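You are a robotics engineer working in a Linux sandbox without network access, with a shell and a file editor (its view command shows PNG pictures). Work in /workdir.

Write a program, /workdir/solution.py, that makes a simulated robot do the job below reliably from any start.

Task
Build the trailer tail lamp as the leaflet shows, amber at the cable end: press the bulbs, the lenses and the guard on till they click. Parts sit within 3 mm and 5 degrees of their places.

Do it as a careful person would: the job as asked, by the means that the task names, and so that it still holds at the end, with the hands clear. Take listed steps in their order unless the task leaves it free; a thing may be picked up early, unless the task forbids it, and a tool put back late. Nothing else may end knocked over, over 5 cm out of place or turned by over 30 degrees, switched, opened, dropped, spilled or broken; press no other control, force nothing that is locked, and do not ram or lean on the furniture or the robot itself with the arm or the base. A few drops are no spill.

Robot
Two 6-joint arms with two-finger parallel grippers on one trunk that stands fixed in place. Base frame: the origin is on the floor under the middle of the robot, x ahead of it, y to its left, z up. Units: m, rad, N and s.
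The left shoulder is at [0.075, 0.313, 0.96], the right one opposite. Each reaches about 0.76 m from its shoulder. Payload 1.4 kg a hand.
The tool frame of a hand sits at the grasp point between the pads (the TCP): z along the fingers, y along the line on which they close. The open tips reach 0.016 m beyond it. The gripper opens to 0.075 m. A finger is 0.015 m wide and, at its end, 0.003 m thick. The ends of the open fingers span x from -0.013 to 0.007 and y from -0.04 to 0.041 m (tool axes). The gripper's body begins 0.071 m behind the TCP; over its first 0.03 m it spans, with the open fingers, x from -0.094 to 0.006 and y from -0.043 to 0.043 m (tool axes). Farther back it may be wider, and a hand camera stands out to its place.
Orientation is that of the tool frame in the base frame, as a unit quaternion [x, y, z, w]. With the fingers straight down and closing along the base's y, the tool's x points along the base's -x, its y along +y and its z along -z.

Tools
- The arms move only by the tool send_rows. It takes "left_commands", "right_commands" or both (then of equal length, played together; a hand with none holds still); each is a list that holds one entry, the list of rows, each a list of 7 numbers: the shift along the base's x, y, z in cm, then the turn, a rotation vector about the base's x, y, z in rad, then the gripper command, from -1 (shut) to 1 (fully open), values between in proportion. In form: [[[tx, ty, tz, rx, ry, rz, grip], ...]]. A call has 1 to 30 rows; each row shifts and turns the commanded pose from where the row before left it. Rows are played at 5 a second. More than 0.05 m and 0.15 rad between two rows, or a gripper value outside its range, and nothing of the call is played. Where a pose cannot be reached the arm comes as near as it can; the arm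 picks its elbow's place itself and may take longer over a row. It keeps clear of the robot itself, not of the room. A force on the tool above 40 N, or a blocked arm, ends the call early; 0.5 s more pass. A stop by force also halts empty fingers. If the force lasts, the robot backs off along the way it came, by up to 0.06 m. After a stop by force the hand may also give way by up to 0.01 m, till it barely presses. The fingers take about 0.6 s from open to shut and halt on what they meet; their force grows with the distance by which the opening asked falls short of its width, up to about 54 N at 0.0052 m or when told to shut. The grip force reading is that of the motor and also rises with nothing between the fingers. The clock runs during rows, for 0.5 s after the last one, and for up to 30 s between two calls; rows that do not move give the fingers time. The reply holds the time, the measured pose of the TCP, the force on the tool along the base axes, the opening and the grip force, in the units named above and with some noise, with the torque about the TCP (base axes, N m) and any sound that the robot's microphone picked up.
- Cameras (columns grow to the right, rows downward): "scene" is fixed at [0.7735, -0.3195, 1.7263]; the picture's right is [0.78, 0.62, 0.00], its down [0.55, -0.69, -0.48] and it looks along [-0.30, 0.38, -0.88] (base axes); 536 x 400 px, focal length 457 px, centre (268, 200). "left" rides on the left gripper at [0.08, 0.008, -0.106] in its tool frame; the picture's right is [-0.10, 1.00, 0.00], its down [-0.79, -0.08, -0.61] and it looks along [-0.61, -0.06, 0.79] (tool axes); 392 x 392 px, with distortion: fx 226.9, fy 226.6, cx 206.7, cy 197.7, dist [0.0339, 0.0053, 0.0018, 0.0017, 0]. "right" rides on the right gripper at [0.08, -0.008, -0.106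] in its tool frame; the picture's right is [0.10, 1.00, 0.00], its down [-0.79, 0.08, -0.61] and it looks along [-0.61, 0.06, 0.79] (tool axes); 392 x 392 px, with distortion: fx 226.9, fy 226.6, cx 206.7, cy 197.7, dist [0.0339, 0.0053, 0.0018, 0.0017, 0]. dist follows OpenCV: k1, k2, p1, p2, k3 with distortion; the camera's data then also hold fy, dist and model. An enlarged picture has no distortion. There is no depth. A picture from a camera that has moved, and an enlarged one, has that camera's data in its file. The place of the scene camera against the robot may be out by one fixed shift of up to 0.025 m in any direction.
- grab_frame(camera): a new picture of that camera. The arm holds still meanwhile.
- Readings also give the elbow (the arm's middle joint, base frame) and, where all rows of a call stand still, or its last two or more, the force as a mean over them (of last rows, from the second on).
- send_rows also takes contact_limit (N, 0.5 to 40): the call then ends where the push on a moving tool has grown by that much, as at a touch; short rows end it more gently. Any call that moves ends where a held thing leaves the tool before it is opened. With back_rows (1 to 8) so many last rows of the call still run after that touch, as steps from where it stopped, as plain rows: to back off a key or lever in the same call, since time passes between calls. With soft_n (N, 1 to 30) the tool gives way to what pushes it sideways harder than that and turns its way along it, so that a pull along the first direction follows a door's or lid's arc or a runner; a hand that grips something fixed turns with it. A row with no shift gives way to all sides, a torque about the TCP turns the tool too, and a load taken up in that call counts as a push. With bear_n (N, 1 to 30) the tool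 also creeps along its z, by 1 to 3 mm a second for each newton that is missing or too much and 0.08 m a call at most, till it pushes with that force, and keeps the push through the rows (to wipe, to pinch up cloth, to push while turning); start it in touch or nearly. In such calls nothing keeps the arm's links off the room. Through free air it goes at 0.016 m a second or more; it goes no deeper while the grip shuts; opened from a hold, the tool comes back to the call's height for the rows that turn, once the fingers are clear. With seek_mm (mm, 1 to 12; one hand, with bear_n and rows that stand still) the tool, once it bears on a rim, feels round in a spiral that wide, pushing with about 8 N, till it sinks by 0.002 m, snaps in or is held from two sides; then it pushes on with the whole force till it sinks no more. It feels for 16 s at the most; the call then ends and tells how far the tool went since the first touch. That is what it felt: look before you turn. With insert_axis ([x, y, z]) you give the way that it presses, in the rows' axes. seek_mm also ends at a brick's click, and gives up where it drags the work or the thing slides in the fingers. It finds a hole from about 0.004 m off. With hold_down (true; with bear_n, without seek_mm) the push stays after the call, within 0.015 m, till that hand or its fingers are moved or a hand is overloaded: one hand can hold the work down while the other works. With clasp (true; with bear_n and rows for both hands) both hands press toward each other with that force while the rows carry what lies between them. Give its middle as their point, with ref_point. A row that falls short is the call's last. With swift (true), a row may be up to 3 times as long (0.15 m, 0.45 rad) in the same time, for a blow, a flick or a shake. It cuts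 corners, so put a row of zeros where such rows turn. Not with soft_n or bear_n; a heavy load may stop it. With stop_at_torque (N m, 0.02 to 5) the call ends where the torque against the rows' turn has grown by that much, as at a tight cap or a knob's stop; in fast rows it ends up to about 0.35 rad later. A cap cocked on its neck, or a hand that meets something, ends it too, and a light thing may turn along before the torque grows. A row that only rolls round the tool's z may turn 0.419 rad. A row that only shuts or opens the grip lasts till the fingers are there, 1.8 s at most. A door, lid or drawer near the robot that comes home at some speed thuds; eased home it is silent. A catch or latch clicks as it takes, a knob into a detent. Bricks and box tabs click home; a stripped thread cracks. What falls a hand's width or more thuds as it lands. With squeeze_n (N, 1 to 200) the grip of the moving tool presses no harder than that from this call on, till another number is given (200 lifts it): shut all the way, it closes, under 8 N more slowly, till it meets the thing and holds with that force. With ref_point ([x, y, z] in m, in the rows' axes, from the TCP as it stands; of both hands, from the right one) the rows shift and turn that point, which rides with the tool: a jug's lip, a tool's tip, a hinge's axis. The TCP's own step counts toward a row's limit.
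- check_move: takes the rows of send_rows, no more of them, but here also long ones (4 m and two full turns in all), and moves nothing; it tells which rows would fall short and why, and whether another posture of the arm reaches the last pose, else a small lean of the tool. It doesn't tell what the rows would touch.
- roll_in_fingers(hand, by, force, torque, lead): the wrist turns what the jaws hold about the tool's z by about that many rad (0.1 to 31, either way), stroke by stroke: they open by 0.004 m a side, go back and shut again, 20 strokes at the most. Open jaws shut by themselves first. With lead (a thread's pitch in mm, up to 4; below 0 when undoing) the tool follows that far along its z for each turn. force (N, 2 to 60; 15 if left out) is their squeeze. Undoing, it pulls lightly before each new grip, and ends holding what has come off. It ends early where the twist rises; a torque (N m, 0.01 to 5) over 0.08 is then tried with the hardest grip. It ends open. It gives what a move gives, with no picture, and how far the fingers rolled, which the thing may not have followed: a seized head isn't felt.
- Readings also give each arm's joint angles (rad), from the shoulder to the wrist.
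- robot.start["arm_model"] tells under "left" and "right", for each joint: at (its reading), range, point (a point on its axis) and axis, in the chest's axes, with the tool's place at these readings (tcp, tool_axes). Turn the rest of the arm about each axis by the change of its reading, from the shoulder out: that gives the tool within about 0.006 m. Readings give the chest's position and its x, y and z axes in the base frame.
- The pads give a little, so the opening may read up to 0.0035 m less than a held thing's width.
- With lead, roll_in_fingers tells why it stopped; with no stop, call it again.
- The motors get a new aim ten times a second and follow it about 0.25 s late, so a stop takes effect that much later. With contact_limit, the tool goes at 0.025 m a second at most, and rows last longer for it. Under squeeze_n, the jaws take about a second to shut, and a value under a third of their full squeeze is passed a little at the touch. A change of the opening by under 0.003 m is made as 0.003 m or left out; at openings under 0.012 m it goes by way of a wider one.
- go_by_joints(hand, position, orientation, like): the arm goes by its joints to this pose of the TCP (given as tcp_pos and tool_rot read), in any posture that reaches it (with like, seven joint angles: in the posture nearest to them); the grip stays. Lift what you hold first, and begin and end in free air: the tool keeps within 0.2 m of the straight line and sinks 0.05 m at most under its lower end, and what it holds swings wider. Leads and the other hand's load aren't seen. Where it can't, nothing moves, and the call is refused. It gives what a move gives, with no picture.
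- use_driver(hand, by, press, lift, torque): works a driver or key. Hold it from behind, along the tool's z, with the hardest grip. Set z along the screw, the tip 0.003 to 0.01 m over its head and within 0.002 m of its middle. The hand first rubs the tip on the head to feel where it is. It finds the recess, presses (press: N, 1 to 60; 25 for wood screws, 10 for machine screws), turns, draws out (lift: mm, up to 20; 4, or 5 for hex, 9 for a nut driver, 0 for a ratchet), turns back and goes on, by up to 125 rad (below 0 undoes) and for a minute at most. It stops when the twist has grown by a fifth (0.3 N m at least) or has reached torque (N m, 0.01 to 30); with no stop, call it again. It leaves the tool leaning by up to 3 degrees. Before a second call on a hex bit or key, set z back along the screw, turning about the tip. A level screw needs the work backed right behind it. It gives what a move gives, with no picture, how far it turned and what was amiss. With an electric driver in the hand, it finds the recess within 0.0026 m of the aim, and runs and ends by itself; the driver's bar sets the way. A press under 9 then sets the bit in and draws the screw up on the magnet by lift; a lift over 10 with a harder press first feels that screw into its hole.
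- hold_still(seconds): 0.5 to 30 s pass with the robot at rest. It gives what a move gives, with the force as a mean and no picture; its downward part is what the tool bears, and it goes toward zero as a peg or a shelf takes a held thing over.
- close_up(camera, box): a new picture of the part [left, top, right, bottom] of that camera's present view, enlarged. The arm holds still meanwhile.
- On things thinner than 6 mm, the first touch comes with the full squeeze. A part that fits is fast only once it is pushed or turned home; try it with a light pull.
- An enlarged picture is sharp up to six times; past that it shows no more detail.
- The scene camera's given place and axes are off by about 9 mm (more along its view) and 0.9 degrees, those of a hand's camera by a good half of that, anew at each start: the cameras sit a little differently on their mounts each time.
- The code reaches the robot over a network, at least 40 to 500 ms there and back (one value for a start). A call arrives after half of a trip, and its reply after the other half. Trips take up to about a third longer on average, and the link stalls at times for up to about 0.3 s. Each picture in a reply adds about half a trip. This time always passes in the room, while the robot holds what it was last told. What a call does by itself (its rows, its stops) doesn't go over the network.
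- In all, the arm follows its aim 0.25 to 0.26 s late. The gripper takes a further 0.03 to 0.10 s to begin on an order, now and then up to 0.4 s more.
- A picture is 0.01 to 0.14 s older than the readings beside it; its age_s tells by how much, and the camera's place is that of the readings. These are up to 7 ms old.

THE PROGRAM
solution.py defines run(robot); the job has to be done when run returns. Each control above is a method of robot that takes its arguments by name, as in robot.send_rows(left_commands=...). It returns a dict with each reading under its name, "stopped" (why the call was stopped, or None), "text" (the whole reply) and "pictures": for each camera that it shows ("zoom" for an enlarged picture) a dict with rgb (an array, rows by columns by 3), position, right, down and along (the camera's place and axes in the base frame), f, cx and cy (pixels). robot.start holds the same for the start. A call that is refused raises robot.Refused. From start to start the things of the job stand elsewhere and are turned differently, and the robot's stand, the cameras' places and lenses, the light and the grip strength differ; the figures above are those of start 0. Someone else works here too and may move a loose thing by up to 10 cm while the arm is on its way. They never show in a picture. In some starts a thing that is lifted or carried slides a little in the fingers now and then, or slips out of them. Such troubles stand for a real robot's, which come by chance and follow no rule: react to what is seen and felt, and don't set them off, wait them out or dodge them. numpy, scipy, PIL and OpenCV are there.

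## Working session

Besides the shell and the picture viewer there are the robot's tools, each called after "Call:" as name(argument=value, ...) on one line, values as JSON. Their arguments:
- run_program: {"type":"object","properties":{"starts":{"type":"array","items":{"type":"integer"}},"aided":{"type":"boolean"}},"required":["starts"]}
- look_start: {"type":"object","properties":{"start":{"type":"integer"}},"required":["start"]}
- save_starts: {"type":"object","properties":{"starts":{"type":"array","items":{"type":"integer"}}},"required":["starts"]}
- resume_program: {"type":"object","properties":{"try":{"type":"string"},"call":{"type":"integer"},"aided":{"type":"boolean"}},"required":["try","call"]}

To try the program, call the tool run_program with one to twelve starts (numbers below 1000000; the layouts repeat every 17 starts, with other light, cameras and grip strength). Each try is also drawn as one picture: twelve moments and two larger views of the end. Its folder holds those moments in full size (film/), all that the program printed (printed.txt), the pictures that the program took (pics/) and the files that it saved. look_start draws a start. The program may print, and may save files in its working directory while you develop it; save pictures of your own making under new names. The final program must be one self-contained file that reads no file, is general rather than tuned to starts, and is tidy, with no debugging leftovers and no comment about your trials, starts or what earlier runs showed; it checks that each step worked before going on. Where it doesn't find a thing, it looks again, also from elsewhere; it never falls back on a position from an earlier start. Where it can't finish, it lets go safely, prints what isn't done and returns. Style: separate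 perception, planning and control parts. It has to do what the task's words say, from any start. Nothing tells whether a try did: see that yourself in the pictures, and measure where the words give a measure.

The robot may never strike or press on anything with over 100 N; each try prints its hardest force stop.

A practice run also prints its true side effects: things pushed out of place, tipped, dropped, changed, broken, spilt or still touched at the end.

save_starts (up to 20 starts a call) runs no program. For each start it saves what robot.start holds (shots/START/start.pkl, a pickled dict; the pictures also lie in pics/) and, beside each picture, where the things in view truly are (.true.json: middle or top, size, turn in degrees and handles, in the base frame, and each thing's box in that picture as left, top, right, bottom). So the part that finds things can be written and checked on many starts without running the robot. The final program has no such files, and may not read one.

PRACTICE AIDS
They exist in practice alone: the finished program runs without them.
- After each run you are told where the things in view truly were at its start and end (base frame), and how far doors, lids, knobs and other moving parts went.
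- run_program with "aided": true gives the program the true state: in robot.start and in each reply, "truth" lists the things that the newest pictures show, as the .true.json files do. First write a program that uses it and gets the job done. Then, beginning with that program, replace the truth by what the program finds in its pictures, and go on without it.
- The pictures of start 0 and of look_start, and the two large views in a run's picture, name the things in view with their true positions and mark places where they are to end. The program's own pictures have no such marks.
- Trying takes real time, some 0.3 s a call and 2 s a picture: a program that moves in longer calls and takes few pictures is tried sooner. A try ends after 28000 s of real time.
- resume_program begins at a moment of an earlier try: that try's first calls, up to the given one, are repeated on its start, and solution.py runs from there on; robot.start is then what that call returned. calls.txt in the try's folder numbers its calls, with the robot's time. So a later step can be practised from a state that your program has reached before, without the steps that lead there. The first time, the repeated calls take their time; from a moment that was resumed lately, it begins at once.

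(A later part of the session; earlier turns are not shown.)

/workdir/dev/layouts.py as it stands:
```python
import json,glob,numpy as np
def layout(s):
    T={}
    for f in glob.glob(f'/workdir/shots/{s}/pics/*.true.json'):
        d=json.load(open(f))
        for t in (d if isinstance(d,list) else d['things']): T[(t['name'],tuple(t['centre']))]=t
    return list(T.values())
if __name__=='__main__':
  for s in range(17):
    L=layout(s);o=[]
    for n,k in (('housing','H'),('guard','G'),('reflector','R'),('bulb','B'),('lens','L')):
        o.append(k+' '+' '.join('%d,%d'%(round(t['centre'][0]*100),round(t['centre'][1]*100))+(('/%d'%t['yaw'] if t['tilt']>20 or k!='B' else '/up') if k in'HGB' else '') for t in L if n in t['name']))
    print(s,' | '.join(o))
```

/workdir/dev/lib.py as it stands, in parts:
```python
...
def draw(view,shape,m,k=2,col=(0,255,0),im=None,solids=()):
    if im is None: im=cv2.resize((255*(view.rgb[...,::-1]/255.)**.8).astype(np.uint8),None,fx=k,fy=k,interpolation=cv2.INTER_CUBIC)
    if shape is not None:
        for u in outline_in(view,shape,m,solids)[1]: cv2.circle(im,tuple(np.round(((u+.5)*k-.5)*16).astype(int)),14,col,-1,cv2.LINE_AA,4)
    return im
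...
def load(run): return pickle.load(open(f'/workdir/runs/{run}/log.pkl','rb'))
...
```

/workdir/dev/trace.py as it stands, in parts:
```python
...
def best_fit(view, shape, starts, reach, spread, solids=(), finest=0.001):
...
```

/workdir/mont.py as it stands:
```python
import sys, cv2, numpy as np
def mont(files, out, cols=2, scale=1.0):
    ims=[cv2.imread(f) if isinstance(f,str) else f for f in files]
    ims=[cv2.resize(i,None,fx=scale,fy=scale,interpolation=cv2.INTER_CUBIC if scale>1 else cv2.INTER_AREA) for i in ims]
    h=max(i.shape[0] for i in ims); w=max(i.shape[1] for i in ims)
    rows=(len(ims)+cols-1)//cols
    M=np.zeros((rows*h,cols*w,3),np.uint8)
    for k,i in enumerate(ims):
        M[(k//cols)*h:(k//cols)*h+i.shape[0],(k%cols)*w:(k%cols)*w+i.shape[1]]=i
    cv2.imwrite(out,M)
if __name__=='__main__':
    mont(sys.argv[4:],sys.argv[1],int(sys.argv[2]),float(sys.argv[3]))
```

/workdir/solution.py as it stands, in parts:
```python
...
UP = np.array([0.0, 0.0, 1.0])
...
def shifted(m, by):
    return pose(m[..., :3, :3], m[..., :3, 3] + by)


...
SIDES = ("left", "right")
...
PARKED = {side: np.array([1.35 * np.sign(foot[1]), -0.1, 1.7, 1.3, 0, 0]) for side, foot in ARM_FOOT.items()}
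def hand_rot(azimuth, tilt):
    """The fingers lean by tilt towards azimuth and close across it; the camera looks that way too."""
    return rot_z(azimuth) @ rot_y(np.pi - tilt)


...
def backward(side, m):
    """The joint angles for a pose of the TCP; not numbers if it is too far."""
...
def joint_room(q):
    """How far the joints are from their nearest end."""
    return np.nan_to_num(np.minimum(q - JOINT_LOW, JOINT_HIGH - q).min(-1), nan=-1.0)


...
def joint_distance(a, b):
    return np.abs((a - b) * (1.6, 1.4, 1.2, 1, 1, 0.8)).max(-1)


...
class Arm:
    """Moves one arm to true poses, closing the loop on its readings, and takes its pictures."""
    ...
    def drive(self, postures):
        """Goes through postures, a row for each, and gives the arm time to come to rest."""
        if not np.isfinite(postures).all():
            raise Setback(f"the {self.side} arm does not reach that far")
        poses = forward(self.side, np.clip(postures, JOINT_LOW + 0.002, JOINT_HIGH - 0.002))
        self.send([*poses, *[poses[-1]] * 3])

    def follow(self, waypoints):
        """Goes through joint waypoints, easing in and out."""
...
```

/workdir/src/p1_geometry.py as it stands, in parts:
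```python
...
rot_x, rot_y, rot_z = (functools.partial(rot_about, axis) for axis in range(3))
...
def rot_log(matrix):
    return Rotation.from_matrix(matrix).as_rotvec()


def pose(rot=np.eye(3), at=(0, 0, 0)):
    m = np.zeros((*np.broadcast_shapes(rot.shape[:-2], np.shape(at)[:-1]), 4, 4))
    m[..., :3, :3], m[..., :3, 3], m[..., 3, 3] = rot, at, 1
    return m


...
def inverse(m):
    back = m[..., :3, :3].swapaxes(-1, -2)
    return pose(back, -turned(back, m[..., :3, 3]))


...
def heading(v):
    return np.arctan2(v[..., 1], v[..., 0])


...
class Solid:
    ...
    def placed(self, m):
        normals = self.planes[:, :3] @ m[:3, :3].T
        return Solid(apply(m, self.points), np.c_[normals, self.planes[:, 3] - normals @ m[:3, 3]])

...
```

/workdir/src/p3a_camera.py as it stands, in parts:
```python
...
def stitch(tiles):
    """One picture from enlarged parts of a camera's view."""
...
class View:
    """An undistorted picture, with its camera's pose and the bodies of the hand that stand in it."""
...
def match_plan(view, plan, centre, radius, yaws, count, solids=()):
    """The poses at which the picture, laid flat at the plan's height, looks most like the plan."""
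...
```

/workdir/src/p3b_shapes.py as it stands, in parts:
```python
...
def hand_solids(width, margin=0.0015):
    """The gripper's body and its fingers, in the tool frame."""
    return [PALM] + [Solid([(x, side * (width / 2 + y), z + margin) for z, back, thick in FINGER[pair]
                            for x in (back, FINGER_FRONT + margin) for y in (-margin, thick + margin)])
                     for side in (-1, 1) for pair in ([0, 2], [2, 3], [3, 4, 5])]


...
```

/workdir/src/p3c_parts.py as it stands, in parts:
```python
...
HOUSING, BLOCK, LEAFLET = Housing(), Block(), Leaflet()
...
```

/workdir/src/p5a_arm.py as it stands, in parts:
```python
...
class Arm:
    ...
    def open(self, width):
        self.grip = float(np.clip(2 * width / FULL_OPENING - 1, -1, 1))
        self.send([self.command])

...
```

```bash
cd /workdir && cat src/p3c_parts.py src/p3d_bench.py; cat dev/lib.py
```

```text
def lying(height, tilt, count):
    """The poses of a round part on its side, with its origin at this height."""
    return tuple(pose(rot_z(circle(count)) @ rot_y(-tilt), UP * height))


class Reflector(Shape):
    """Its origin is in the middle of its foot."""
    name, middle, size = "reflector", (0, 0, 0.011), 0.026
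    RADIUS, HEIGHT = 0.023, 0.022
    solids = [Solid.round([(RADIUS, 0), (RADIUS, HEIGHT)])]
    plans = [Plan.spot(RADIUS, 0.016, METAL)]
    falls = (pose(rot_y(np.pi), UP * HEIGHT), *lying(RADIUS, np.pi / 2, 24))

    def outline(self, eye):
        hole, rim, foot = ring(0.0114, 0.001, 24), ring(self.RADIUS, self.HEIGHT, 48), ring(self.RADIUS, 0, 32)
        if eye[2] < 0:
            return np.r_[foot, hole, facing(rim, eye)]
        if eye[2] < self.HEIGHT + 0.003:
            return np.r_[facing(foot, eye), facing(rim, eye)]
        through = hole[:, :3] + (eye - hole[:, :3]) * self.HEIGHT / eye[2]
        return np.r_[rim, ring(0.0211, self.HEIGHT, 48), facing(foot, eye), hole[np.hypot(*through.T[:2]) < 0.02]]


class Lens(Shape):
    """Its origin is in the middle of its foot."""
    name, middle, size = "lens", (0, 0, 0.023), 0.036
    RADIUS, HEIGHT = 0.028, 0.046
    PROFILE = [(0.028, 0), (0.028, 0.0296), (0.0269, 0.0344), (0.0238, 0.0402), (0.0179, 0.046)]
    solids = [Solid.round(PROFILE)]
    plans = [Plan.spot(0.03, 0.024, colour) for colour in (ORANGE, PAPER)]
    falls = (pose(rot_y(np.pi), UP * HEIGHT), *lying(RADIUS, np.pi / 2, 24))

    def outline(self, eye):
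        end = ring(*self.PROFILE[-1], 32) if eye[2] > self.HEIGHT else facing(ring(*self.PROFILE[0], 32), eye)
        return np.r_[silhouette(self.PROFILE, eye, 0.002), end]


class Bulb(Shape):
    """Its origin is in the middle of its globe; z runs from the cap to the crown."""
    name, middle, size = "bulb", (0, 0, 0), 0.029
    RADIUS, FOOT, NECK, LEAN = 0.012, -0.028, -0.0108, np.radians(79)
    CAP = [(0.0035, FOOT), (0.00725, -0.0249), (0.00725, NECK)]
    GLOBE = [(0.00725, NECK), (0.0114, -0.0032), (0.012, 0.001), (0.0112, 0.0063), (0.008, 0.0103), (0.004, 0.012)]
    height_doubt, least_quality, feet = 0.0005, 0.65, ((0, 0, FOOT),)
    solids = [Solid.round(CAP), Solid.round(GLOBE)]
    plans = [Plan.spot(0.012, 0.016, colour) for colour in (ORANGE, PAPER)]
    rests = (pose(at=UP * (Block.HOLE_FLOOR - FOOT)), *lying(RADIUS, LEAN, 24))

    def outline(self, eye):
        globe, cap = silhouette(self.GLOBE, eye, 0.001), silhouette(self.CAP, eye, 0.0008)
        cap = np.r_[cap[cap[:, 2] < self.NECK - 0.001], facing(ring(*self.CAP[-1], 32), eye, 0.3)]
        return np.r_[unhidden(globe[globe[:, 2] > self.NECK + 0.001], self.solids[:1], eye),
                     unhidden(cap, self.solids[1:], eye)]


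class Guard(Shape):
    """Its origin is on the bench under its middle; x runs along it."""
    name, middle, size = "guard", (0, 0, 0.057), 0.16
    HEIGHT, END = 0.062, 0.146
    feet = ((-END, 0, 0), (END, 0, 0))
    yaws, guesses, least_quality = circle(120)[:60], 4, 0.68
    solids = ([Solid.box((x - 0.0025, x + 0.0025), (-0.022, 0.022), (0, 0.062)) for x in (-0.146, 0.146)]
              + [Solid.box((-0.146, 0.146), (s * 0.019, s * 0.022), (0.052, 0.062)) for s in (-1, 1)]
              + [Solid.box((x - 0.003, x + 0.003), (-0.019, 0.019), (0.052, 0.062)) for x in (-0.068, 0, 0.068)])
    plans = [Plan((0.16, 0.036), HEIGHT - 0.003, 0.0025,
                  [((-0.146, 0.146), (y - 0.002, y + 0.002), METAL) for y in (-0.0205, 0.0205)]
                  + [((x - 0.003, x + 0.003), (-0.022, 0.022), METAL) for x in (-0.146, -0.068, 0, 0.068, 0.146)])]

    def outline(self, eye):
        top = self.HEIGHT - 0.0003
        edges = [line((-0.143, y, top), (0.143, y, top), 36) for y in (-0.022, -0.019, 0.019, 0.022)]
        edges += [line((x + dx, -0.019, top), (x + dx, 0.019, top), 8) for x in (-0.068, 0, 0.068) for dx in (-0.003, 0.003)]
        for x in (-self.END, self.END):
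            near = x + 0.0025 * np.sign(eye[0] - x)
            edges += [line((x + dx, -0.022, top), (x + dx, 0.022, top), 8) for dx in (-0.0025, 0.0025)]
            edges += [line((near, y, 0), (near, y, 0.052), 6) for y in (-0.022, 0.022)]
            edges.append(line((near, -0.022, 0), (near, 0.022, 0), 6))
        return unhidden(np.concatenate(edges), self.solids, eye)


HOUSING, BLOCK, LEAFLET = Housing(), Block(), Leaflet()
REFLECTOR, LENS, BULB, GUARD = Reflector(), Lens(), Bulb(), Guard()



# ======================================================================================================
# Perception, 3: finding the things on the bench
# ======================================================================================================

# How many there are of each kind and colour; each kind is sought before those that it may hide.
STOCK = {(LEAFLET, ""): 1, (GUARD, ""): 1, (LENS, "amber"): 1, (LENS, "red"): 2, (LENS, "clear"): 1,
         (REFLECTOR, ""): 4, (BLOCK, ""): 1, (BULB, "amber"): 1, (BULB, "clear"): 3}


@dataclass(eq=False)
class Thing:
    shape: Shape
    pose: np.ndarray
    colour: str = ""
    quality: float = 0.0    # of the best fit so far
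    detail: float = 0.0     # pixels per metre in the picture that gave its pose

    @property
    def middle(self):
        return apply(self.pose, self.shape.middle)

    @property
    def solids(self):
        return [solid.placed(self.pose) for solid in self.shape.solids]


def paint_at(view, points):
    """The median logarithms of red, green and blue at these points."""
    pixels = np.clip(np.round(view.project(points)).astype(int), 0, view.size - 1)
    return np.median(np.log(view.rgb[pixels[:, 1], pixels[:, 0]] + 20.0), axis=0)


def colour_of(view, shape, m):
    if shape not in (LENS, BULB):
        return ""
    red, green, blue = paint_at(view, apply(m, shape.middle + 0.55 * shape.RADIUS * CORNERS))
    return "clear" if red - blue < 0.9 else "red" if green - blue < 0.35 * (red - blue) else "amber"


def find_housing(view, centre, radius):
    """The housing's best fit within radius of centre. Its blue cable tells which way round it lies."""
    fits = []
    for guess in match_plan(view, HOUSING.plans[0], centre, radius, HOUSING.yaws, 5):
        for rest in HOUSING.rests:
            fit = best_fit(view, HOUSING, guess @ rest @ pose(rot_z(np.linspace(-0.06, 0.06, 5))), 0.015,
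                           [0.03, 0.03, 0.02, 0.04, 0.04, 0.1])
            cable = apply(fit.pose, HOUSING.CABLE)
            red, _, blue = paint_at(view, cable)
            fit.quality += 0.3 * (blue - red > 0.3 and view.shows(cable).all())
            fits.append(fit)
    return max((fit for fit in fits if fit.quality > HOUSING.least_quality), key=lambda fit: fit.quality, default=None)


def at_rest(shape, m):
    """The nearest pose in which a shape can lie still on the bench, unless it lies on something else."""
    rest = min(shape.rests + shape.falls, key=lambda rest: abs(rest[2, 2] - m[2, 2]))
    if m[2, 3] > BENCH_Z + rest[2, 3] + 0.012:
        return m
    axis = unit(m[:3, 2] * (1, 1, 0)) * np.hypot(*rest[:2, 2]) + UP * rest[2, 2]
    return pose(turn_between(m[:3, 2], axis) @ m[:3, :3], (*m[:2, 3], BENCH_Z + rest[2, 3]))


class Bench:
    """What is known of the things on the bench."""

    def __init__(self):
        self.housing = None
        self.loose = []     # also the leaflet and the block
        self.fitted = []    # parts on the housing, each with its pose in the housing's frame
        self.lost = []      # parts that are no longer where they were last known to be
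        self.ground = []    # points at which things have been seen to lie

    def stock(self, shape, colour=None):
        return [thing for thing in self.loose if thing.shape is shape and colour in (None, thing.colour)]

    def wanted(self, shape, colour):
        return STOCK.get((shape, colour), 0) - sum((p.shape, p.colour) == (shape, colour) for p, _ in self.fitted)

    def missing(self):
        return [kind for kind in STOCK if len(self.stock(*kind)) < self.wanted(*kind)]

    def things(self, but=()):
        return [thing for thing in [self.housing, *self.loose, *(part for part, _ in self.fitted)] if thing not in but]

    def solids(self, but=()):
        return [solid for thing in self.things(but) for solid in thing.solids]

    def move_housing(self, m):
        self.housing = Thing(HOUSING, on_bench(*m[:2, 3], heading(m[:3, 0])))
        for part, seat in self.fitted:
            part.pose = self.housing.pose @ seat

    def lose(self, part):
        self.loose = [thing for thing in self.loose if thing is not part and (thing.shape, part.shape) != (BLOCK, BULB)]
        self.lost.append(part)

    def search(self, view, centre, radius, robot_solids):
        """Takes in what a view shows, within radius of centre, of the kinds that are missing."""
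        for shape in dict.fromkeys(shape for shape, _ in self.missing()):
            if shape is BULB and not self.stock(BLOCK):
                continue
            solids = robot_solids + self.solids(but=self.stock(shape))
            for plan in shape.plans:
                for guess in match_plan(view, plan, centre, radius, shape.yaws, shape.guesses, solids):
                    self.try_guess(view, shape, self.rests_at(view, shape, guess, plan.height), solids)

    def rests_at(self, view, shape, guess, height):
        """The poses in which a shape may lie where its plan was matched."""
        poses = guess @ np.array(shape.rests + shape.falls * any(part.shape is shape for part in self.lost))
        if len(shape.yaws) > 1:
            return poses
        middles = apply(poses, shape.middle)
        pixel = view.project(guess[:3, 3] + UP * height)
        poses = shifted(poses, np.array([view.at_height(pixel, z) for z in middles[:, 2]]) - middles)
        if shape is BULB:
            x, y, _ = apply(inverse(self.stock(BLOCK)[0].pose), poses[0, :3, 3])
            return poses[:1] if np.hypot(np.subtract(Block.HOLES, x), y).min() < 0.009 else poses[1:]
        return poses

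    def try_guess(self, view, shape, starts, solids):
        fit = best_fit(view, shape, starts, 0.012, [0.02, 0.02, shape.height_doubt, 0.02, 0.02, 0.3], solids)
        found = Thing(shape, at_rest(shape, fit.pose), colour_of(view, shape, fit.pose), fit.quality)
        found.detail = view.scale(found.middle) * unit(view.eye - found.middle)[2]
        if fit.quality < shape.least_quality:
            return
        sight = unit(found.middle - view.eye)
        for known in self.stock(shape):
            if np.linalg.norm(np.cross(known.middle - found.middle, sight)) < 0.7 * shape.size:
                if found.detail * found.quality ** 2 > known.detail * known.quality ** 2:
                    self.loose[self.loose.index(known)] = found
                return
        self.loose.append(found)
        self.ground.append(found.pose[:2, 3])
        rivals = self.stock(shape, found.colour)
        if len(rivals) > self.wanted(shape, found.colour):
            self.loose.remove(min(rivals, key=lambda thing: thing.quality))
import glob,pickle,sys,os,time
for _f in sorted(glob.glob('/workdir/src/p*.py')): exec(compile(open(_f).read(),_f,'exec'))
np.set_printoptions(precision=4,suppress=True,linewidth=170)
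def thing(truth,name): return [t for t in truth if name in t['name']]
def true_housing(truth):
    h=thing(truth,'housing')[0];return on_bench(*h['centre'][:2],np.radians(h['yaw']))@pose(at=[.02,0,0])
def draw(view,shape,m,k=2,col=(0,255,0),im=None,solids=()):
    if im is None: im=cv2.resize((255*(view.rgb[...,::-1]/255.)**.8).astype(np.uint8),None,fx=k,fy=k,interpolation=cv2.INTER_CUBIC)
    if shape is not None:
        for u in outline_in(view,shape,m,solids)[1]: cv2.circle(im,tuple(np.round(((u+.5)*k-.5)*16).astype(int)),14,col,-1,cv2.LINE_AA,4)
    return im
sys.path.insert(0,'/workdir')
from mont import mont
def load(run): return pickle.load(open(f'/workdir/runs/{run}/log.pkl','rb'))
def view_of(e):
    if e['cam']=='scene': return View(e['pic'])
    M=ArmModel(e['cam'],e['mount']);M.adopt(e['x'])
    return View(e['pic'],M,e['q'],[s.placed(inverse(M.mount)) for s in hand_solids(e['width'],.002)])
def nearest(truth,name,p): return min(thing(truth,name),key=lambda t:np.linalg.norm(np.array(t['centre'])-p))
def lying_bulb(c,az,tilt=np.radians(79)):
    "globe centre pose for a bulb with middle c whose cap points to az"
    R=rot_z(az)@rot_y(-tilt);return pose(R,np.array(c)+R[:,2]*.008)
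def top_view(v,m,xs,ys,z,k=2000,gam=.7):
    X,Y=np.meshgrid(np.arange(*xs,1/k),np.arange(*ys,1/k));px=v.project(apply(m,np.stack([X,Y,z+0*X],-1))).astype(np.float32)
    im=cv2.remap(v.rgb[...,::-1].copy(),px[...,0],px[...,1],cv2.INTER_CUBIC);im=(255*(im/255.)**gam).astype(np.uint8)
    for x in np.arange(np.ceil(xs[0]*50),xs[1]*50)/50:
        for y in np.arange(np.ceil(ys[0]*50),ys[1]*50)/50: cv2.circle(im,(int((x-xs[0])*k),int((y-ys[0])*k)),1,(0,255,0) if abs(x)>1e-6 and abs(y)>1e-6 else (0,0,255),-1)
    return im
def survey_data(s):
    f=glob.glob(f'/workdir/runs/01[56]_start{s}/log.pkl')[0];d=pickle.load(open(f,'rb'))
    from layouts import layout
    d['layout']=layout(s%17);return d
```

```bash
cd /workdir && wc -l runs/018_*/trace.txt && head -c 9000 runs/018_start25/trace.txt | cut -c1-260
```

```text
   184 runs/018_start17/trace.txt
   154 runs/018_start20/trace.txt
   871 runs/018_start25/trace.txt
   175 runs/018_start26/trace.txt
  1384 total
  12   find_housing ('0.91', array([372.9, 205.2, 731.4]), np.float64(-90.0)) cpu 2
  12   search [373. 205. 760.] lea0.82(658,272) gua0.89(487,251) lenr0.85(478,31) lena0.91(432,-165) lenr0.72(629,-204) lenc0.80(597,-108) ref0.78(567,374) ref0.76(453,489) ref0.78(440,579) | miss ['reflector', 'block', 'bulbamber', 'bulbclear'] cpu 7
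  12 CALIBRATE left
  17   find_housing ('0.89', array([361.9, 207.8, 739.3]), np.float64(-88.8)) cpu 1
  19     fit housing sup 0.65 q 0.54 [-6.7  2.4 -1.7] [-3. 11.  4.] creep 0.4
  21     fit housing sup 0.57 q 0.48 [ 1.4  6.8 -2.4] [ 1. 20.  9.] creep 0.1
  23     fit housing sup 0.73 q 0.64 [-1.   0.3 -0.7] [-10.  -7.  -3.] creep 0.2
  25     fit housing sup 0.55 q 0.48 [-0.3  0.2 -0.3] [-1. 15.  2.] creep 0.1
  27     fit housing sup 0.64 q 0.58 [ 0.9 -0.6  0.2] [-15.  -6.  -4.] creep 0.6
  29     fit housing sup 0.42 q 0.37 [ 1.5 -2.4 -0.6] [-13.  -0.   2.] creep 0.4
  31     fit housing sup 0.66 q 0.58 [-0.9  0.1  0.2] [-0. -3. -3.] creep 0.3
  33     fit housing sup 0.69 q 0.62 [-0.3 -0.4 -0.1] [-5. -2.  1.] creep 0.3
  35     fit housing sup 0.72 q 0.63 [-0.8  1.  -0.2] [-6. -2. -3.] creep 0.2
  37     fit housing sup 0.75 q 0.68 [-1.   0.4  0.2] [5. 4. 1.] creep 0.2
  37   model 10 10 [ -0.   7.   7. -54. -19.  17.  10.   2.   7. -20. -16.  -3.  -1. -30.  -5.  -8.   5.   2.   7.  -4.  -0.]
  42   search [450. 500. 750.] lea0.82(658,272) gua0.89(487,251) lenr0.85(478,31) lena0.91(432,-165) lenr0.72(629,-204) lenc0.80(597,-108) ref0.78(567,374) ref0.74(452,493) ref0.78(440,579) | miss ['reflector', 'block', 'bulbamber', 'bulbclear'] cpu 1
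  47   search [550. 450. 750.] lea0.82(658,272) gua0.89(487,251) lenr0.85(478,31) lena0.91(432,-165) lenr0.72(629,-204) lenc0.80(597,-108) ref0.68(566,377) ref0.74(452,493) ref0.78(440,579) | miss ['reflector', 'block', 'bulbamber', 'bulbclear'] cpu 1
  52   search [450. 600. 750.] lea0.82(658,272) gua0.89(487,251) lenr0.85(478,31) lena0.91(432,-165) lenr0.72(629,-204) lenc0.80(597,-108) ref0.68(566,377) ref0.74(452,493) ref0.78(440,579) | miss ['reflector', 'block', 'bulbamber', 'bulbclear'] cpu 1
  58   search [600. 350. 750.] lea0.82(658,272) gua0.89(487,251) lenr0.85(478,31) lena0.91(432,-165) lenr0.72(629,-204) lenc0.80(597,-108) ref0.68(566,377) ref0.74(452,493) ref0.78(440,579) | miss ['reflector', 'block', 'bulbamber', 'bulbclear'] cpu 1
  63   search [400. 350. 750.] lea0.82(658,272) gua0.89(487,251) lenr0.85(478,31) lena0.91(432,-165) lenr0.72(629,-204) lenc0.80(597,-108) ref0.68(566,377) ref0.74(452,493) ref0.78(440,579) | miss ['reflector', 'block', 'bulbamber', 'bulbclear'] cpu 1
  68   search [450. 700. 750.] lea0.82(658,272) gua0.89(487,251) lenr0.85(478,31) lena0.91(432,-165) lenr0.72(629,-204) lenc0.80(597,-108) ref0.68(566,377) ref0.74(452,493) ref0.78(440,579) | miss ['reflector', 'block', 'bulbamber', 'bulbclear'] cpu 1
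  73   search [300. 400. 750.] lea0.82(658,272) gua0.89(487,251) lenr0.85(478,31) lena0.91(432,-165) lenr0.72(629,-204) lenc0.80(597,-108) ref0.68(566,377) ref0.74(452,493) ref0.78(440,579) | miss ['reflector', 'block', 'bulbamber', 'bulbclear'] cpu 1
  78   search [700. 450. 750.] lea0.82(658,272) gua0.89(487,251) lenr0.85(478,31) lena0.91(432,-165) lenr0.72(629,-204) lenc0.80(597,-108) ref0.68(566,377) ref0.74(452,493) ref0.78(440,579) | miss ['reflector', 'block', 'bulbamber', 'bulbclear'] cpu 1
  83   search [350. 300. 750.] lea0.82(658,272) gua0.89(487,251) lenr0.85(478,31) lena0.91(432,-165) lenr0.72(629,-204) lenc0.80(597,-108) ref0.68(566,377) ref0.74(452,493) ref0.78(440,579) | miss ['reflector', 'block', 'bulbamber', 'bulbclear'] cpu 1
  88   search [250. 500. 750.] lea0.82(658,272) gua0.89(487,251) lenr0.85(478,31) lena0.91(432,-165) lenr0.72(629,-204) lenc0.80(597,-108) ref0.68(566,377) ref0.74(452,493) ref0.78(440,579) | miss ['reflector', 'block', 'bulbamber', 'bulbclear'] cpu 1
  93   search [700. 350. 750.] lea0.82(658,272) gua0.89(487,251) lenr0.85(478,31) lena0.91(432,-165) lenr0.72(629,-204) lenc0.80(597,-108) ref0.68(566,377) ref0.74(452,493) ref0.78(440,579) | miss ['reflector', 'block', 'bulbamber', 'bulbclear'] cpu 1
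  99   search [400. 250. 750.] lea0.82(658,272) gua0.89(487,251) lenr0.85(478,31) lena0.91(432,-165) lenr0.72(629,-204) lenc0.80(597,-108) ref0.68(566,377) ref0.74(452,493) ref0.78(440,579) ref0.66(185,275) | miss ['block', 'bulbamber', 'bulbclear'] cpu 1
 104   search [350. 200. 750.] lea0.82(658,272) gua0.89(487,251) lenr0.85(478,31) lena0.91(432,-165) lenr0.72(629,-204) lenc0.80(597,-108) ref0.68(566,377) ref0.74(452,493) ref0.78(440,579) ref0.66(185,275) blo0.61(258,205) bulc0.77(307,107) bulc0.75(300,301) 
 110   search [250. 200. 750.] lea0.82(658,272) gua0.89(487,251) lenr0.85(478,31) lena0.91(432,-165) lenr0.72(629,-204) lenc0.80(597,-108) ref0.68(566,377) ref0.74(452,493) ref0.78(440,579) ref0.66(185,275) blo0.61(258,205) bulc0.83(306,107) bulc0.84(299,302) 
 116   search [350. 100. 750.] lea0.82(658,272) gua0.89(487,251) lenr0.85(478,31) lena0.91(432,-165) lenr0.72(629,-204) lenc0.80(597,-108) ref0.68(566,377) ref0.74(452,493) ref0.78(440,579) ref0.66(185,275) blo0.61(258,205) bulc0.85(307,106) bulc0.84(299,302) 
 122   search [400. 150. 750.] lea0.82(658,272) gua0.89(487,251) lenr0.85(478,31) lena0.91(432,-165) lenr0.72(629,-204) lenc0.80(597,-108) ref0.68(566,377) ref0.74(452,493) ref0.78(440,579) ref0.66(185,275) blo0.61(258,205) bulc0.92(307,107) bulc0.84(299,302) 
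 127   search [400.  50. 750.] lea0.82(658,272) gua0.89(487,251) lenr0.85(478,31) lena0.91(432,-165) lenr0.72(629,-204) lenc0.80(597,-108) ref0.68(566,377) ref0.74(452,493) ref0.78(440,579) ref0.66(185,275) blo0.61(258,205) bulc0.92(307,107) bulc0.84(299,302) 
 132   search [250. 200. 750.] lea0.82(658,272) gua0.89(487,251) lenr0.85(478,31) lena0.91(432,-165) lenr0.72(629,-204) lenc0.80(597,-108) ref0.68(566,377) ref0.74(452,493) ref0.78(440,579) ref0.66(185,275) blo0.61(258,205) bulc0.92(307,107) bulc0.84(299,302) 
 137   search [300. -50. 750.] lea0.82(658,272) gua0.89(487,251) lenr0.85(478,31) lena0.91(432,-165) lenr0.72(629,-204) lenc0.80(597,-108) ref0.68(566,377) ref0.74(452,493) ref0.78(440,579) ref0.66(185,275) blo0.61(258,205) bulc0.92(307,107) bulc0.84(299,302) 
 142   search [200. -50. 750.] lea0.82(658,272) gua0.89(487,251) lenr0.85(478,31) lena0.91(432,-165) lenr0.72(629,-204) lenc0.80(597,-108) ref0.68(566,377) ref0.74(452,493) ref0.78(440,579) ref0.66(185,275) blo0.61(258,205) bulc0.92(307,107) bulc0.84(299,302) 
 147   search [550. 100. 750.] lea0.82(658,272) gua0.89(487,251) lenr0.85(478,31) lena0.91(432,-165) lenr0.72(629,-204) lenc0.80(597,-108) ref0.68(566,377) ref0.74(452,493) ref0.78(440,579) ref0.66(185,275) blo0.61(258,205) bulc0.92(307,107) bulc0.84(299,302) 
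 152   search [350. 200. 750.] lea0.82(658,272) gua0.89(487,251) lenr0.85(478,31) lena0.91(432,-165) lenr0.72(629,-204) lenc0.80(597,-108) ref0.68(566,377) ref0.74(452,493) ref0.78(440,579) ref0.66(185,275) blo0.61(258,205) bulc0.92(307,107) bulc0.90(300,302) 
 157   search [350. 300. 750.] lea0.82(658,272) gua0.89(487,251) lenr0.85(478,31) lena0.91(432,-165) lenr0.72(629,-204) lenc0.80(597,-108) ref0.68(566,377) ref0.74(452,493) ref0.78(440,579) ref0.66(185,275) blo0.61(258,205) bulc0.92(307,107) bulc0.90(300,302) 
 162   search [350. 100. 750.] lea0.82(658,272) gua0.89(487,251) lenr0.85(478,31) lena0.91(432,-165) lenr0.72(629,-204) lenc0.80(597,-108) ref0.68(566,377) ref0.74(452,493) ref0.78(440,579) ref0.66(185,275) blo0.61(258,205) bulc0.92(307,107) bulc0.90(300,302) 
 162 === FIT reflector  -0.102 t=292
 162  FETCH left cost 0.0 tilt 11 az 17 at [453. 494. 740.] w 46
 165     fit reflector sup 0.96 q 0.88 [ 0.  -0.5  1.8] [  3. -16.   2.] creep 0.3
 173     miss 2.5/-1.4 2.5/-1.7 2.3/1.0 3.2/0.4 1.9/-1.3 2.4/-0.2 1.0/1.4 |
 173     fit reflector sup 0.93 q 0.85 [-0.1 -0.1  1.8] [  2. -14.   2.] creep 0.3
 176     miss 1.4/1.6
 176     shut 45.1
 178     fit reflector sup 0.88 q 0.82 [ 1.1 -1.4 -0.2] [-2. -6.  0.] creep 0.5
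 178     in hand [ 2.2  0.3 -0.9 -5.8 13.5  9. ]
 178  PUT left cost 0.0 tilt 12 az -90 at [373. 307. 769.] w 46
 180     fit housing sup 0.59 q 0.50 [ 1.   0.9 -0.8] [  3. -10.   1.] creep 0.2
 181     fit reflector sup 0.93 q 0.81 [0.1 0.5 0.5] [ 4. -3. -0.] creep 0.2
 181     in hand [ 1.9  0.3 -0.3 -3.   9.7  8.4]
 195     miss 1.5/3.3 1.4/0.0 1.1/0.1 1.3/1.2 1.6/-1.5 2.1/-0.5 3.1/-0.8 0.8/1.4 | 0.8/2.0 0.8/-5.0
 195     fit housing sup 0.59 q 0.51 [-0.8  0.5 -0.2] [ 4. -8. -1.] creep 0.4
 196     fit reflector sup 0.92 q 0.90 [-1.   0.3  1.5] [
```

```bash
cd /workdir && head -c 3000 runs/018_start17/trace.txt | cut -c1-260; ls runs/018_start17/pics | head -60; python3 dev/layouts.py | head -70 | cut -c1-250
```

```text
  13   find_housing ('0.84', array([487.9, 111.5, 712. ]), np.float64(-48.0)) cpu 2
  13   search [488. 112. 760.] lea0.88(727,222) gua0.91(570,192) lenr0.84(673,-74) lena0.87(665,-193) lenr0.87(762,-97) lenc0.76(707,35) ref0.73(321,578) ref0.72(383,401) ref0.69(439,345) ref0.64(559,471) blo0.79(411,41) bula0.79(390,3) bulc0.83(326,58) bulc0.
  13 === FIT reflector  -0.102 t=17
  13  FETCH left cost 1.2 tilt 11 az -49 at [384. 401. 740.] w 46
  13 CALIBRATE left
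  18   find_housing None cpu 1
  23   find_housing None cpu 1
  28   find_housing None cpu 1
  28 !!! SETBACK the left hand does not see the housing
  28  FETCH left cost 1.2 tilt 11 az -49 at [384. 401. 740.] w 46
  28 CALIBRATE left
  33   find_housing None cpu 1
  39   find_housing None cpu 1
  44   find_housing None cpu 1
  44 !!! SETBACK the left hand does not see the housing
  44  FETCH left cost 1.2 tilt 11 az -49 at [384. 401. 740.] w 46
  44 CALIBRATE left
  49   find_housing None cpu 1
  55   find_housing None cpu 1
  60   find_housing None cpu 1
  60 !!! SETBACK the left hand does not see the housing
  60  FETCH left cost 1.2 tilt 11 az -49 at [384. 401. 740.] w 46
  60 CALIBRATE left
  65   find_housing None cpu 1
  71   find_housing None cpu 1
  76   find_housing None cpu 1
  76 !!! SETBACK the left hand does not see the housing
  76  FETCH left cost 1.2 tilt 11 az -49 at [384. 401. 740.] w 46
  76 CALIBRATE left
  81   find_housing None cpu 1
  87   find_housing None cpu 1
  92   find_housing None cpu 1
  92 !!! SETBACK the left hand does not see the housing
  92  FETCH left cost 1.2 tilt 11 az -49 at [384. 401. 740.] w 46
  92 CALIBRATE left
  97   find_housing None cpu 1
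 103   find_housing None cpu 1
 108   find_housing None cpu 1
 108 !!! SETBACK the left hand does not see the housing
 108  FETCH left cost 1.2 tilt 11 az -49 at [384. 401. 740.] w 46
 108 CALIBRATE left
 113   find_housing None cpu 1
 119   find_housing None cpu 1
 124   find_housing None cpu 1
 124 !!! SETBACK the left hand does not see the housing
 124  FETCH left cost 1.2 tilt 11 az -49 at [384. 401. 740.] w 46
 124 CALIBRATE left
 129   find_housing None cpu 1
 135   find_housing None cpu 1
 140   find_housing None cpu 1
 140 !!! SETBACK the left hand does not see the housing
 140  FETCH left cost 1.2 tilt 11 az -49 at [384. 401. 740.] w 46
 140 CALIBRATE left
 145   find_housing None cpu 1
 151   find_housing None cpu 1
 156   find_housing None cpu 1
 156 !!! SETBACK the left hand does not see the housing
 156  FETCH left cost 1.2 tilt 11 az -49 at [384. 401. 740.] w 46
 156 CALIBRATE left
 161   find_housing None cpu 1
 167   find_housing None cpu 1
 172   find_housing None cpu 1
 172 !!! SETBACK the left hand does not see the housing
 172  FETCH left cost 1.2 tilt 11 az -49 at [384. 401. 740.] w 46
 172 CALIBRATE left
 177   find_housing None cpu 1
 183   find_housing None cpu 1
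 188   find_housing None cpu 1
 188 !!! SETBACK the left hand does not see 
000_left.json
000_left.png
000_right.json
000_right.png
000_scene.json
000_scene.png
007_zoom.json
007_zoom.png
008_zoom.json
008_zoom.png
009_zoom.json
009_zoom.png
010_zoom.json
010_zoom.png
011_zoom.json
011_zoom.png
012_zoom.json
012_zoom.png
013_zoom.json
013_zoom.png
014_zoom.json
014_zoom.png
015_zoom.json
015_zoom.png
018_zoom.json
018_zoom.png
019_zoom.json
019_zoom.png
020_zoom.json
020_zoom.png
021_zoom.json
021_zoom.png
024_zoom.json
024_zoom.png
025_zoom.json
025_zoom.png
026_zoom.json
026_zoom.png
027_zoom.json
027_zoom.png
030_zoom.json
030_zoom.png
031_zoom.json
031_zoom.png
032_zoom.json
032_zoom.png
033_zoom.json
033_zoom.png
036_zoom.json
036_zoom.png
037_zoom.json
037_zoom.png
038_zoom.json
038_zoom.png
039_zoom.json
039_zoom.png
043_zoom.json
043_zoom.png
044_zoom.json
044_zoom.png
0 H 45,15/-47 | G 54,21/143 | R 52,49 28,59 41,36 35,42 | B 36,3/163 27,19/-65 39,-2/-113 30,8/131 | L 64,-17 74,-7 65,-5 68,6
1 H 38,-26/-90 | G 50,-30/94 | R 61,-3 50,18 38,2 55,4 | B 22,-31/55 29,-16/-170 25,-44/-70 20,-22/89 | L 27,-53 39,-64 40,-54 53,-52
2 H 46,3/-39 | G 55,10/-45 | R 50,25 27,23 40,34 20,41 | B 35,-14/-71 24,-3/-76 51,-18/163 40,-3/37 | L 66,-34 79,-14 64,-14 70,5
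3 H 44,-33/-89 | G 54,-39/-88 | R 42,-6 64,-26 64,-5 59,-14 | B 28,-33/-18 30,-13/143 34,-52/-44 26,-26/89 | L 31,-58 62,-70 47,-60 61,-60
4 H 38,-28/-84 | G 52,-19/-80 | R 50,16 37,-6 47,4 56,8 | B 20,-31/155 24,-7/108 24,-43/-65 21,-26/114 | L 32,-56 49,-56 52,-40 62,-47
5 H 43,-26/-90 | G 58,-21/-112 | R 46,12 48,-1 57,6 30,-7 | B 36,-33/-26 36,-19/-16 32,-46/-63 26,-24/-143 | L 37,-63 51,-50 40,-51 63,-53
6 H 45,-28/-90 | G 58,-28/105 | R 54,6 38,11 46,8 29,-2 | B 32,-31/up 35,-24/-152 31,-46/174 32,-25/up | L 35,-61 57,-68 46,-62 59,-51
7 H 38,-26/-90 | G 52,-32/80 | R 19,-33 48,0 64,-3 58,-10 | B 26,-31/up 30,-21/-115 30,-41/-149 26,-25/up | L 28,-54 59,-64 49,-61 60,-52
8 H 38,24/-90 | G 49,27/90 | R 19,29 46,51 57,39 45,60 | B 26,19/up 30,31/-66 31,12/-8 26,25/up | L 44,-14 63,-18 48,5 60,-9
9 H 45,9/-94 | G 57,10/-82 | R 32,25 60,32 46,40 52,32 | B 26,1/-110 25,16/-169 33,-13/-126 26,-5/-132 | L 43,-27 57,-37 45,-18 61,-12
10 H 39,-24/-89 | G 50,-29/-87 | R 59,-30 28,-12 44,-1 56,4 | B 30,-30/-30 31,-19/135 32,-46/135 26,-25/up | L 38,-61 39,-71 48,-53 65,-48
11 H 39,-29/-85 | G 55,-32/-104 | R 34,-6 52,10 34,5 55,-10 | B 22,-33/62 26,-20/up 27,-47/154 21,-28/-130 | L 32,-67 47,-65 26,-58 42,-56
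12 H 39,9/-49 | G 49,14/-42 | R 28,50 41,34 61,16 34,40 | B 33,-3/up 19,15/-108 43,-12/-73 26,9/33 | L 65,-29 77,-20 51,-16 57,-7
13 H 50,-16/-92 | G 62,-12/-95 | R 69,8 51,22 52,7 61,16 | B 32,-21/-107 40,-3/100 41,-34/91 36,-15/up | L 39,-53 51,-56 49,-42 69,-44
14 H 46,10/-49 | G 56,18/-44 | R 44,45 31,29 40,36 23,34 | B 36,-7/122 22,13/-168 44,-7/up 28,-1/-113 | L 61,-17 74,-18 63,-8 72,3
15 H 41,7/144 | G 54,12/-48 | R 42,30 21,28 27,47 30,34 | B 35,-14/-101 18,7/146 56,-12/170 26,-5/-113 | L 64,-15 69,-25 53,-19 71,-10
16 H 39,7/-48 | G 49,12/-50 | R 20,9 49,25 21,35 27,29 | B 30,-8/-117 25,2/117 50,-14/-138 27,-4/-95 | L 64,-25 74,-21 59,-9 69,-4
```

```bash
cd /workdir && cat > dev/t30.py <<'E'
from lib import *
import json
def pic(run,n,cam='zoom'):
    d=json.load(open(f'/workdir/runs/{run}/pics/{n:03d}_{cam}.json'));d['rgb']=cv2.imread(f'/workdir/runs/{run}/pics/{n:03d}_{cam}.png')[...,::-1];return d
if __name__=='__main__':
    ims=[]
    for n in (18,24,30):
        p=stitch([pic('018_start17',n+k) for k in range(4)]);ims.append(p['rgb'][...,::-1].copy());print(p['position'],p['along'],p['rgb'].shape)
    cv2.imwrite('/workdir/v/a.png',cv2.resize(np.hstack([i[:700,:700] for i in ims]),None,fx=.7,fy=.7,interpolation=cv2.INTER_AREA))
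E
cd dev && python3 t30.py; cat ../runs/018_start17/pics/018_zoom.json; cat ../mont.py
```

```text
[0.4718, 0.127, 1.12] [0.0736, 0.2634, -0.9619] (773, 773, 3)
[0.3612, 0.2563, 1.0608] [0.4863, -0.5706, -0.6619] (773, 773, 3)
[0.2971, 0.1255, 1.0608] [0.7467, -0.0635, -0.6621] (773, 773, 3)
{"position": [0.4718, 0.127, 1.12], "right": [-0.9942, 0.0948, -0.0502], "down": [0.078, 0.96, 0.2689], "along": [0.0736, 0.2634, -0.9619], "f": 458.7, "cx": 408.4, "cy": 391.3, "age_s": 0.035}import sys, cv2, numpy as np
def mont(files, out, cols=2, scale=1.0):
    ims=[cv2.imread(f) if isinstance(f,str) else f for f in files]
    ims=[cv2.resize(i,None,fx=scale,fy=scale,interpolation=cv2.INTER_CUBIC if scale>1 else cv2.INTER_AREA) for i in ims]
    h=max(i.shape[0] for i in ims); w=max(i.shape[1] for i in ims)
    rows=(len(ims)+cols-1)//cols
    M=np.zeros((rows*h,cols*w,3),np.uint8)
    for k,i in enumerate(ims):
        M[(k//cols)*h:(k//cols)*h+i.shape[0],(k%cols)*w:(k%cols)*w+i.shape[1]]=i
    cv2.imwrite(out,M)
if __name__=='__main__':
    mont(sys.argv[4:],sys.argv[1],int(sys.argv[2]),float(sys.argv[3]))
```

View /workdir/v/a.png

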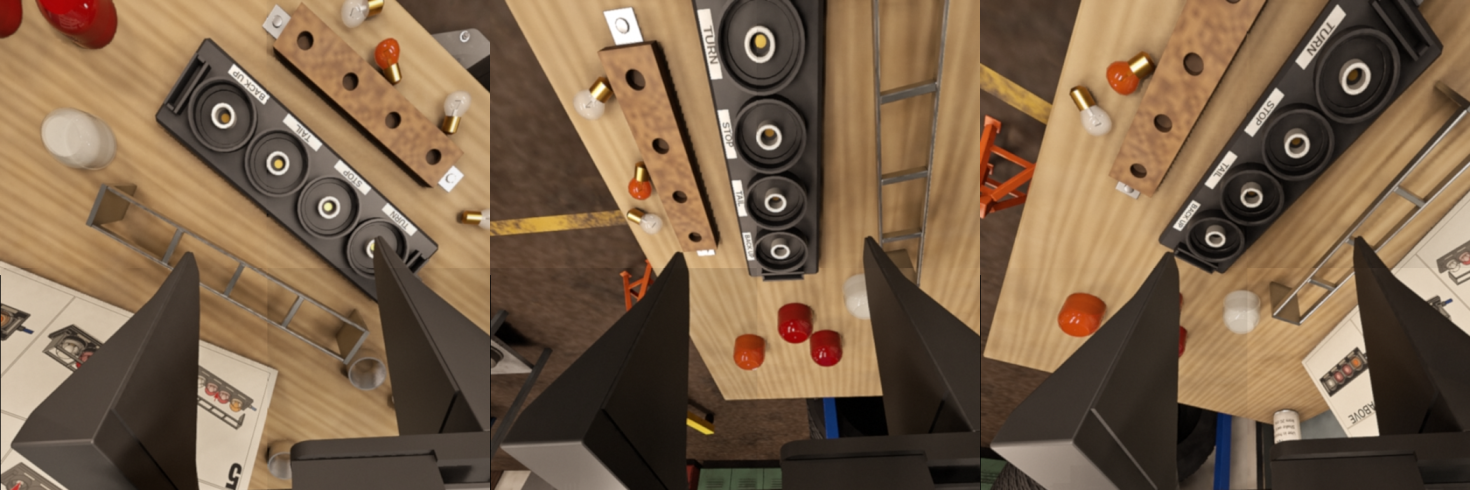

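```bash
cd /workdir/dev && cat > t31.py <<'E'
from t30 import *
ims=[]
for n in (18,24,30):
    v=View(stitch([pic('018_start17',n+k) for k in range(4)]))
    mount=pose(np.array([[-.1,1,0],[-.79,-.08,-.61],[-.61,-.06,.79]]).T,(.08,.008,-.106))
    v.blinds=[s.placed(inverse(mount)) for s in hand_solids(.075)]
    fits=[]
    for guess in match_plan(v, HOUSING.plans[0], (.488,.111), .2, HOUSING.yaws, 5):
        for rest in HOUSING.rests:
            fit = best_fit(v, HOUSING, guess @ rest @ pose(rot_z(np.linspace(-0.06, 0.06, 5))), 0.015,[0.03, 0.03, 0.02, 0.04, 0.04, 0.1])
            fits.append(fit);print(n,'%.2f %.2f'%(fit.support,fit.quality),fit.pose[:3,3],np.degrees(heading(fit.pose[:3,0])),rot_log(fit.pose[:3,:3])[:2])
    f=max(fits,key=lambda f:f.quality)
    ims.append(draw(v,HOUSING,f.pose)[:1000])
cv2.imwrite('/workdir/v/a.png',np.vstack([ims[0][:1000,300:1500],]))
cv2.imwrite('/workdir/v/b.png',np.vstack([ims[1][:1000,300:1500],]))
E
python3 t31.py
```

```text
18 0.63 0.45 [0.4716 0.1287 0.7509] -44.95424703558689 [ 0.0048 -0.0319]
18 0.33 0.24 [0.4699 0.1315 0.7459] 135.7560029612538 [ 0.0726 -0.0721]
18 0.34 0.21 [0.47   0.1315 0.7455] 135.73825331684867 [ 0.0687 -0.0716]
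18 0.39 0.31 [0.4688 0.1303 0.7464] -45.54916695223626 [0.0267 0.0769]
18 0.54 0.39 [0.4238 0.1766 0.75  ] -44.93226874863554 [ 0.0076 -0.0385]
18 0.50 0.30 [0.4232 0.1771 0.749 ] 134.95374702501792 [-0.023  -0.0152]
18 0.18 0.13 [0.4742 0.1354 0.7463] -34.344135153660496 [0.0435 0.0282]
18 0.16 0.13 [0.4751 0.1363 0.7486] 148.7476427916882 [ 0.036  -0.0323]
18 0.12 0.09 [0.4719 0.1332 0.7426] 145.60324102182355 [ 0.0456 -0.0008]
18 0.12 0.09 [0.4647 0.121  0.7448] -31.2483512850236 [-0.0404  0.0222]
24 0.26 0.20 [0.4766 0.1139 0.7371] -45.16397823006579 [-0.0366 -0.0117]
24 0.20 0.14 [0.4894 0.106  0.7525] 135.0833054159877 [-0.0421  0.0265]
24 0.17 0.12 [0.4787 0.1249 0.7346] 136.03578713161266 [ 0.0336 -0.0626]
24 0.26 0.19 [0.4708 0.1208 0.7392] -45.74148917137372 [0.0159 0.0221]
24 0.66 0.42 [0.4205 0.1753 0.7502] -44.94161273875905 [ 0.0002 -0.0448]
24 0.13 0.11 [0.4235 0.1571 0.7433] 135.27349844214427 [-0.0478  0.0214]
24 0.14 0.11 [0.4239 0.1573 0.7439] 135.07091222583776 [-0.0389  0.0118]
24 0.66 0.42 [0.4204 0.1754 0.7504] -44.945086746671244 [ 0.0006 -0.0442]
24 0.60 0.32 [0.3723 0.2233 0.7475] -44.86052022686407 [ 0.0008 -0.0476]
24 0.19 0.13 [0.3889 0.206  0.7464] 135.08279425473418 [-0.0362  0.0414]
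30 0.77 0.50 [0.4658 0.1196 0.7529] -44.73474845260732 [-0.0164 -0.0479]
30 0.31 0.22 [0.478  0.1176 0.7379] 134.24687011619935 [-0.1497 -0.0013]
30 0.23 0.17 [0.4748 0.1207 0.7394] 136.40633868077188 [-0.0334 -0.0489]
30 0.54 0.37 [0.466  0.1201 0.7517] -44.323172994305715 [-0.0072 -0.0314]
30 0.64 0.42 [0.5136 0.0718 0.7567] -44.65386711142404 [-0.0165 -0.043 ]
30 0.41 0.28 [0.5161 0.0713 0.7541] 135.27524203400924 [-0.0636  0.0084]
30 0.36 0.28 [0.4213 0.1672 0.7447] -44.95711521948453 [ 0.0084 -0.068 ]
30 0.27 0.19 [0.4283 0.1676 0.735 ] 133.88801090734907 [-0.1383 -0.0085]
30 0.41 0.28 [0.5161 0.0713 0.7541] 135.27524203400958 [-0.0636  0.0084]
30 0.64 0.42 [0.5136 0.0718 0.7567] -44.65386711142404 [-0.0165 -0.043 ]
```

View /workdir/v/a.png

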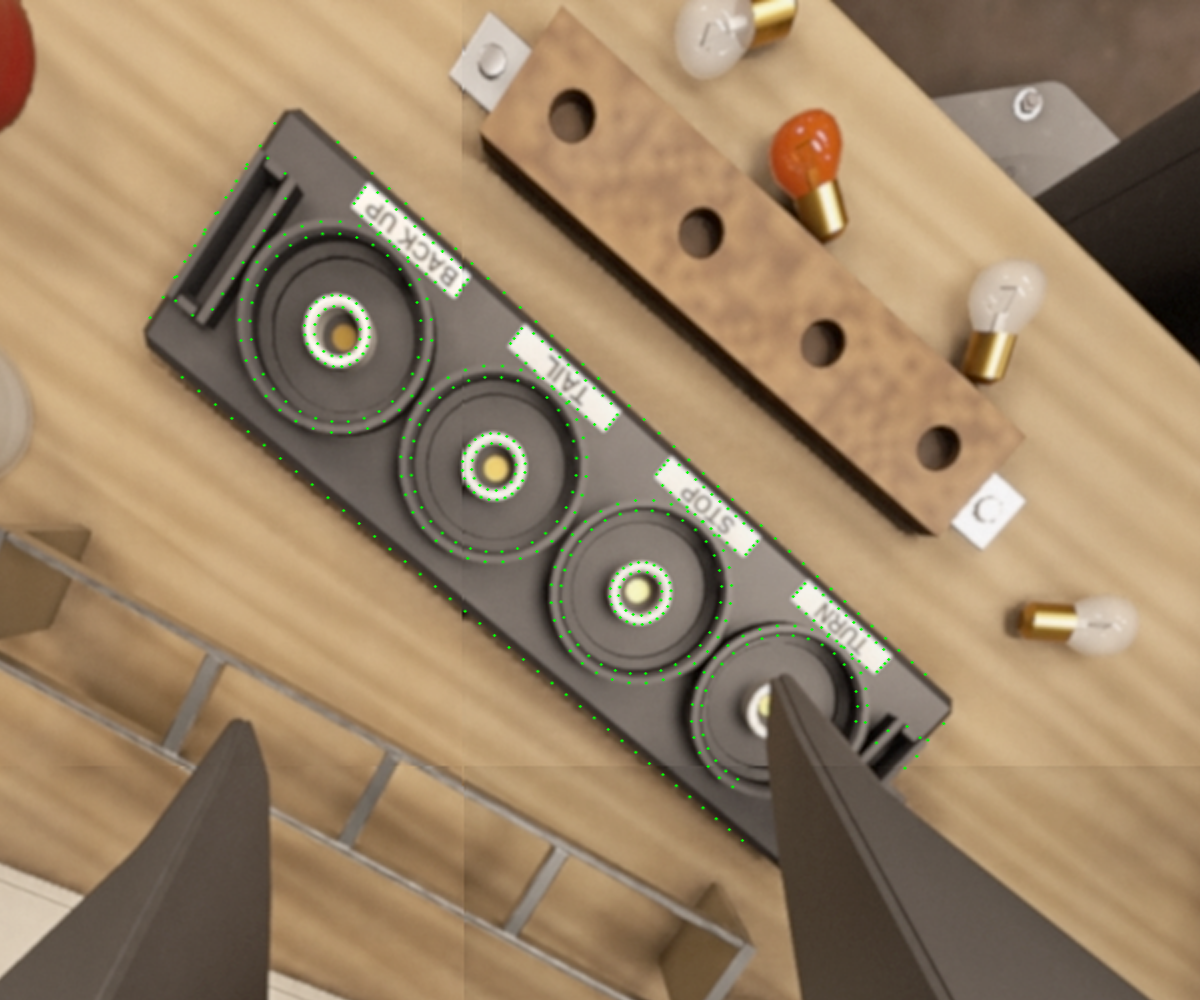

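```bash
cd /workdir && cat > dev/exp_settle.py <<'E'

import pickle
def run(robot):
    arms={s:Arm(robot,s) for s in SIDES}
    log=[]
    for a in arms.values(): a.follow([PARKED[a.side]])
    places=[((.45,.15),-20,12),((.38,.3),-90,12),((.28,.1),-70,-15),((.55,.3),0,32),((.45,.02),-40,45)]
    MIN=np.array([.016,.03,.03,.03,.03,.03])
    for k,(xy,az,tilt) in enumerate(places):
        side=SIDES[k%2];a=arms[side];s=1 if side=='left' else -1
        for o in arms.values():
            if o is not a and joint_distance(o.q,PARKED[o.side])>.2: o.follow([PARKED[o.side]])
        tcp=pose(hand_rot(np.radians(az*s),np.radians(tilt)),(xy[0],xy[1]*s,.865))
        Q=lambda h:backward(side,shifted(tcp,UP*h))
        if not joint_room(Q(0))>.05: print('skip',k);continue
        a.follow([Q(.05)])
        goal=Q(0);d=Q(.018)-goal
        for mode,n in (('vert',5),('all',1),('all',2),('all',5),('all',10),('dither',0)):
            lag=a.lag.copy() if mode=='vert' else lag0.copy()
            delta=d if mode=='vert' else np.where(d<-1e-6,-1,1)*np.maximum(np.abs(d),MIN)
            for it in range(7):
                if mode=='dither':
                    path=[goal+lag+delta*f for f in (1,1,-.7,-.7,.5,.5,-.35,-.35,.25,.25,-.17,-.17,.1,.1,0)]
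                else:
                    path=[goal+lag+delta*f for f in (.5,1,1,*np.linspace(1,0,n+1)[1:])]
                a.drive(np.array(path))
                log.append((k,side,mode,n,it,goal,goal+lag,a.q.copy()))
                if 2<=it<6: lag=lag-.7*(a.q-goal)
                if it==0 and mode=='vert': lag=lag0=lag-(a.q-goal)
            for j,h in enumerate((-.005,-.010,-.015)):
                a.drive(np.array([Q(h+.0025)+lag,Q(h)+lag]))
                log.append((k,side,mode,n,10+j,Q(h),Q(h)+lag,a.q.copy()))
        a.follow([Q(.06)])
    pickle.dump(log,open('log.pkl','wb'))
E
cat src/p*.py dev/exp_settle.py > solution.py && python3 -c "import solution"
```

```text
(no output)
```

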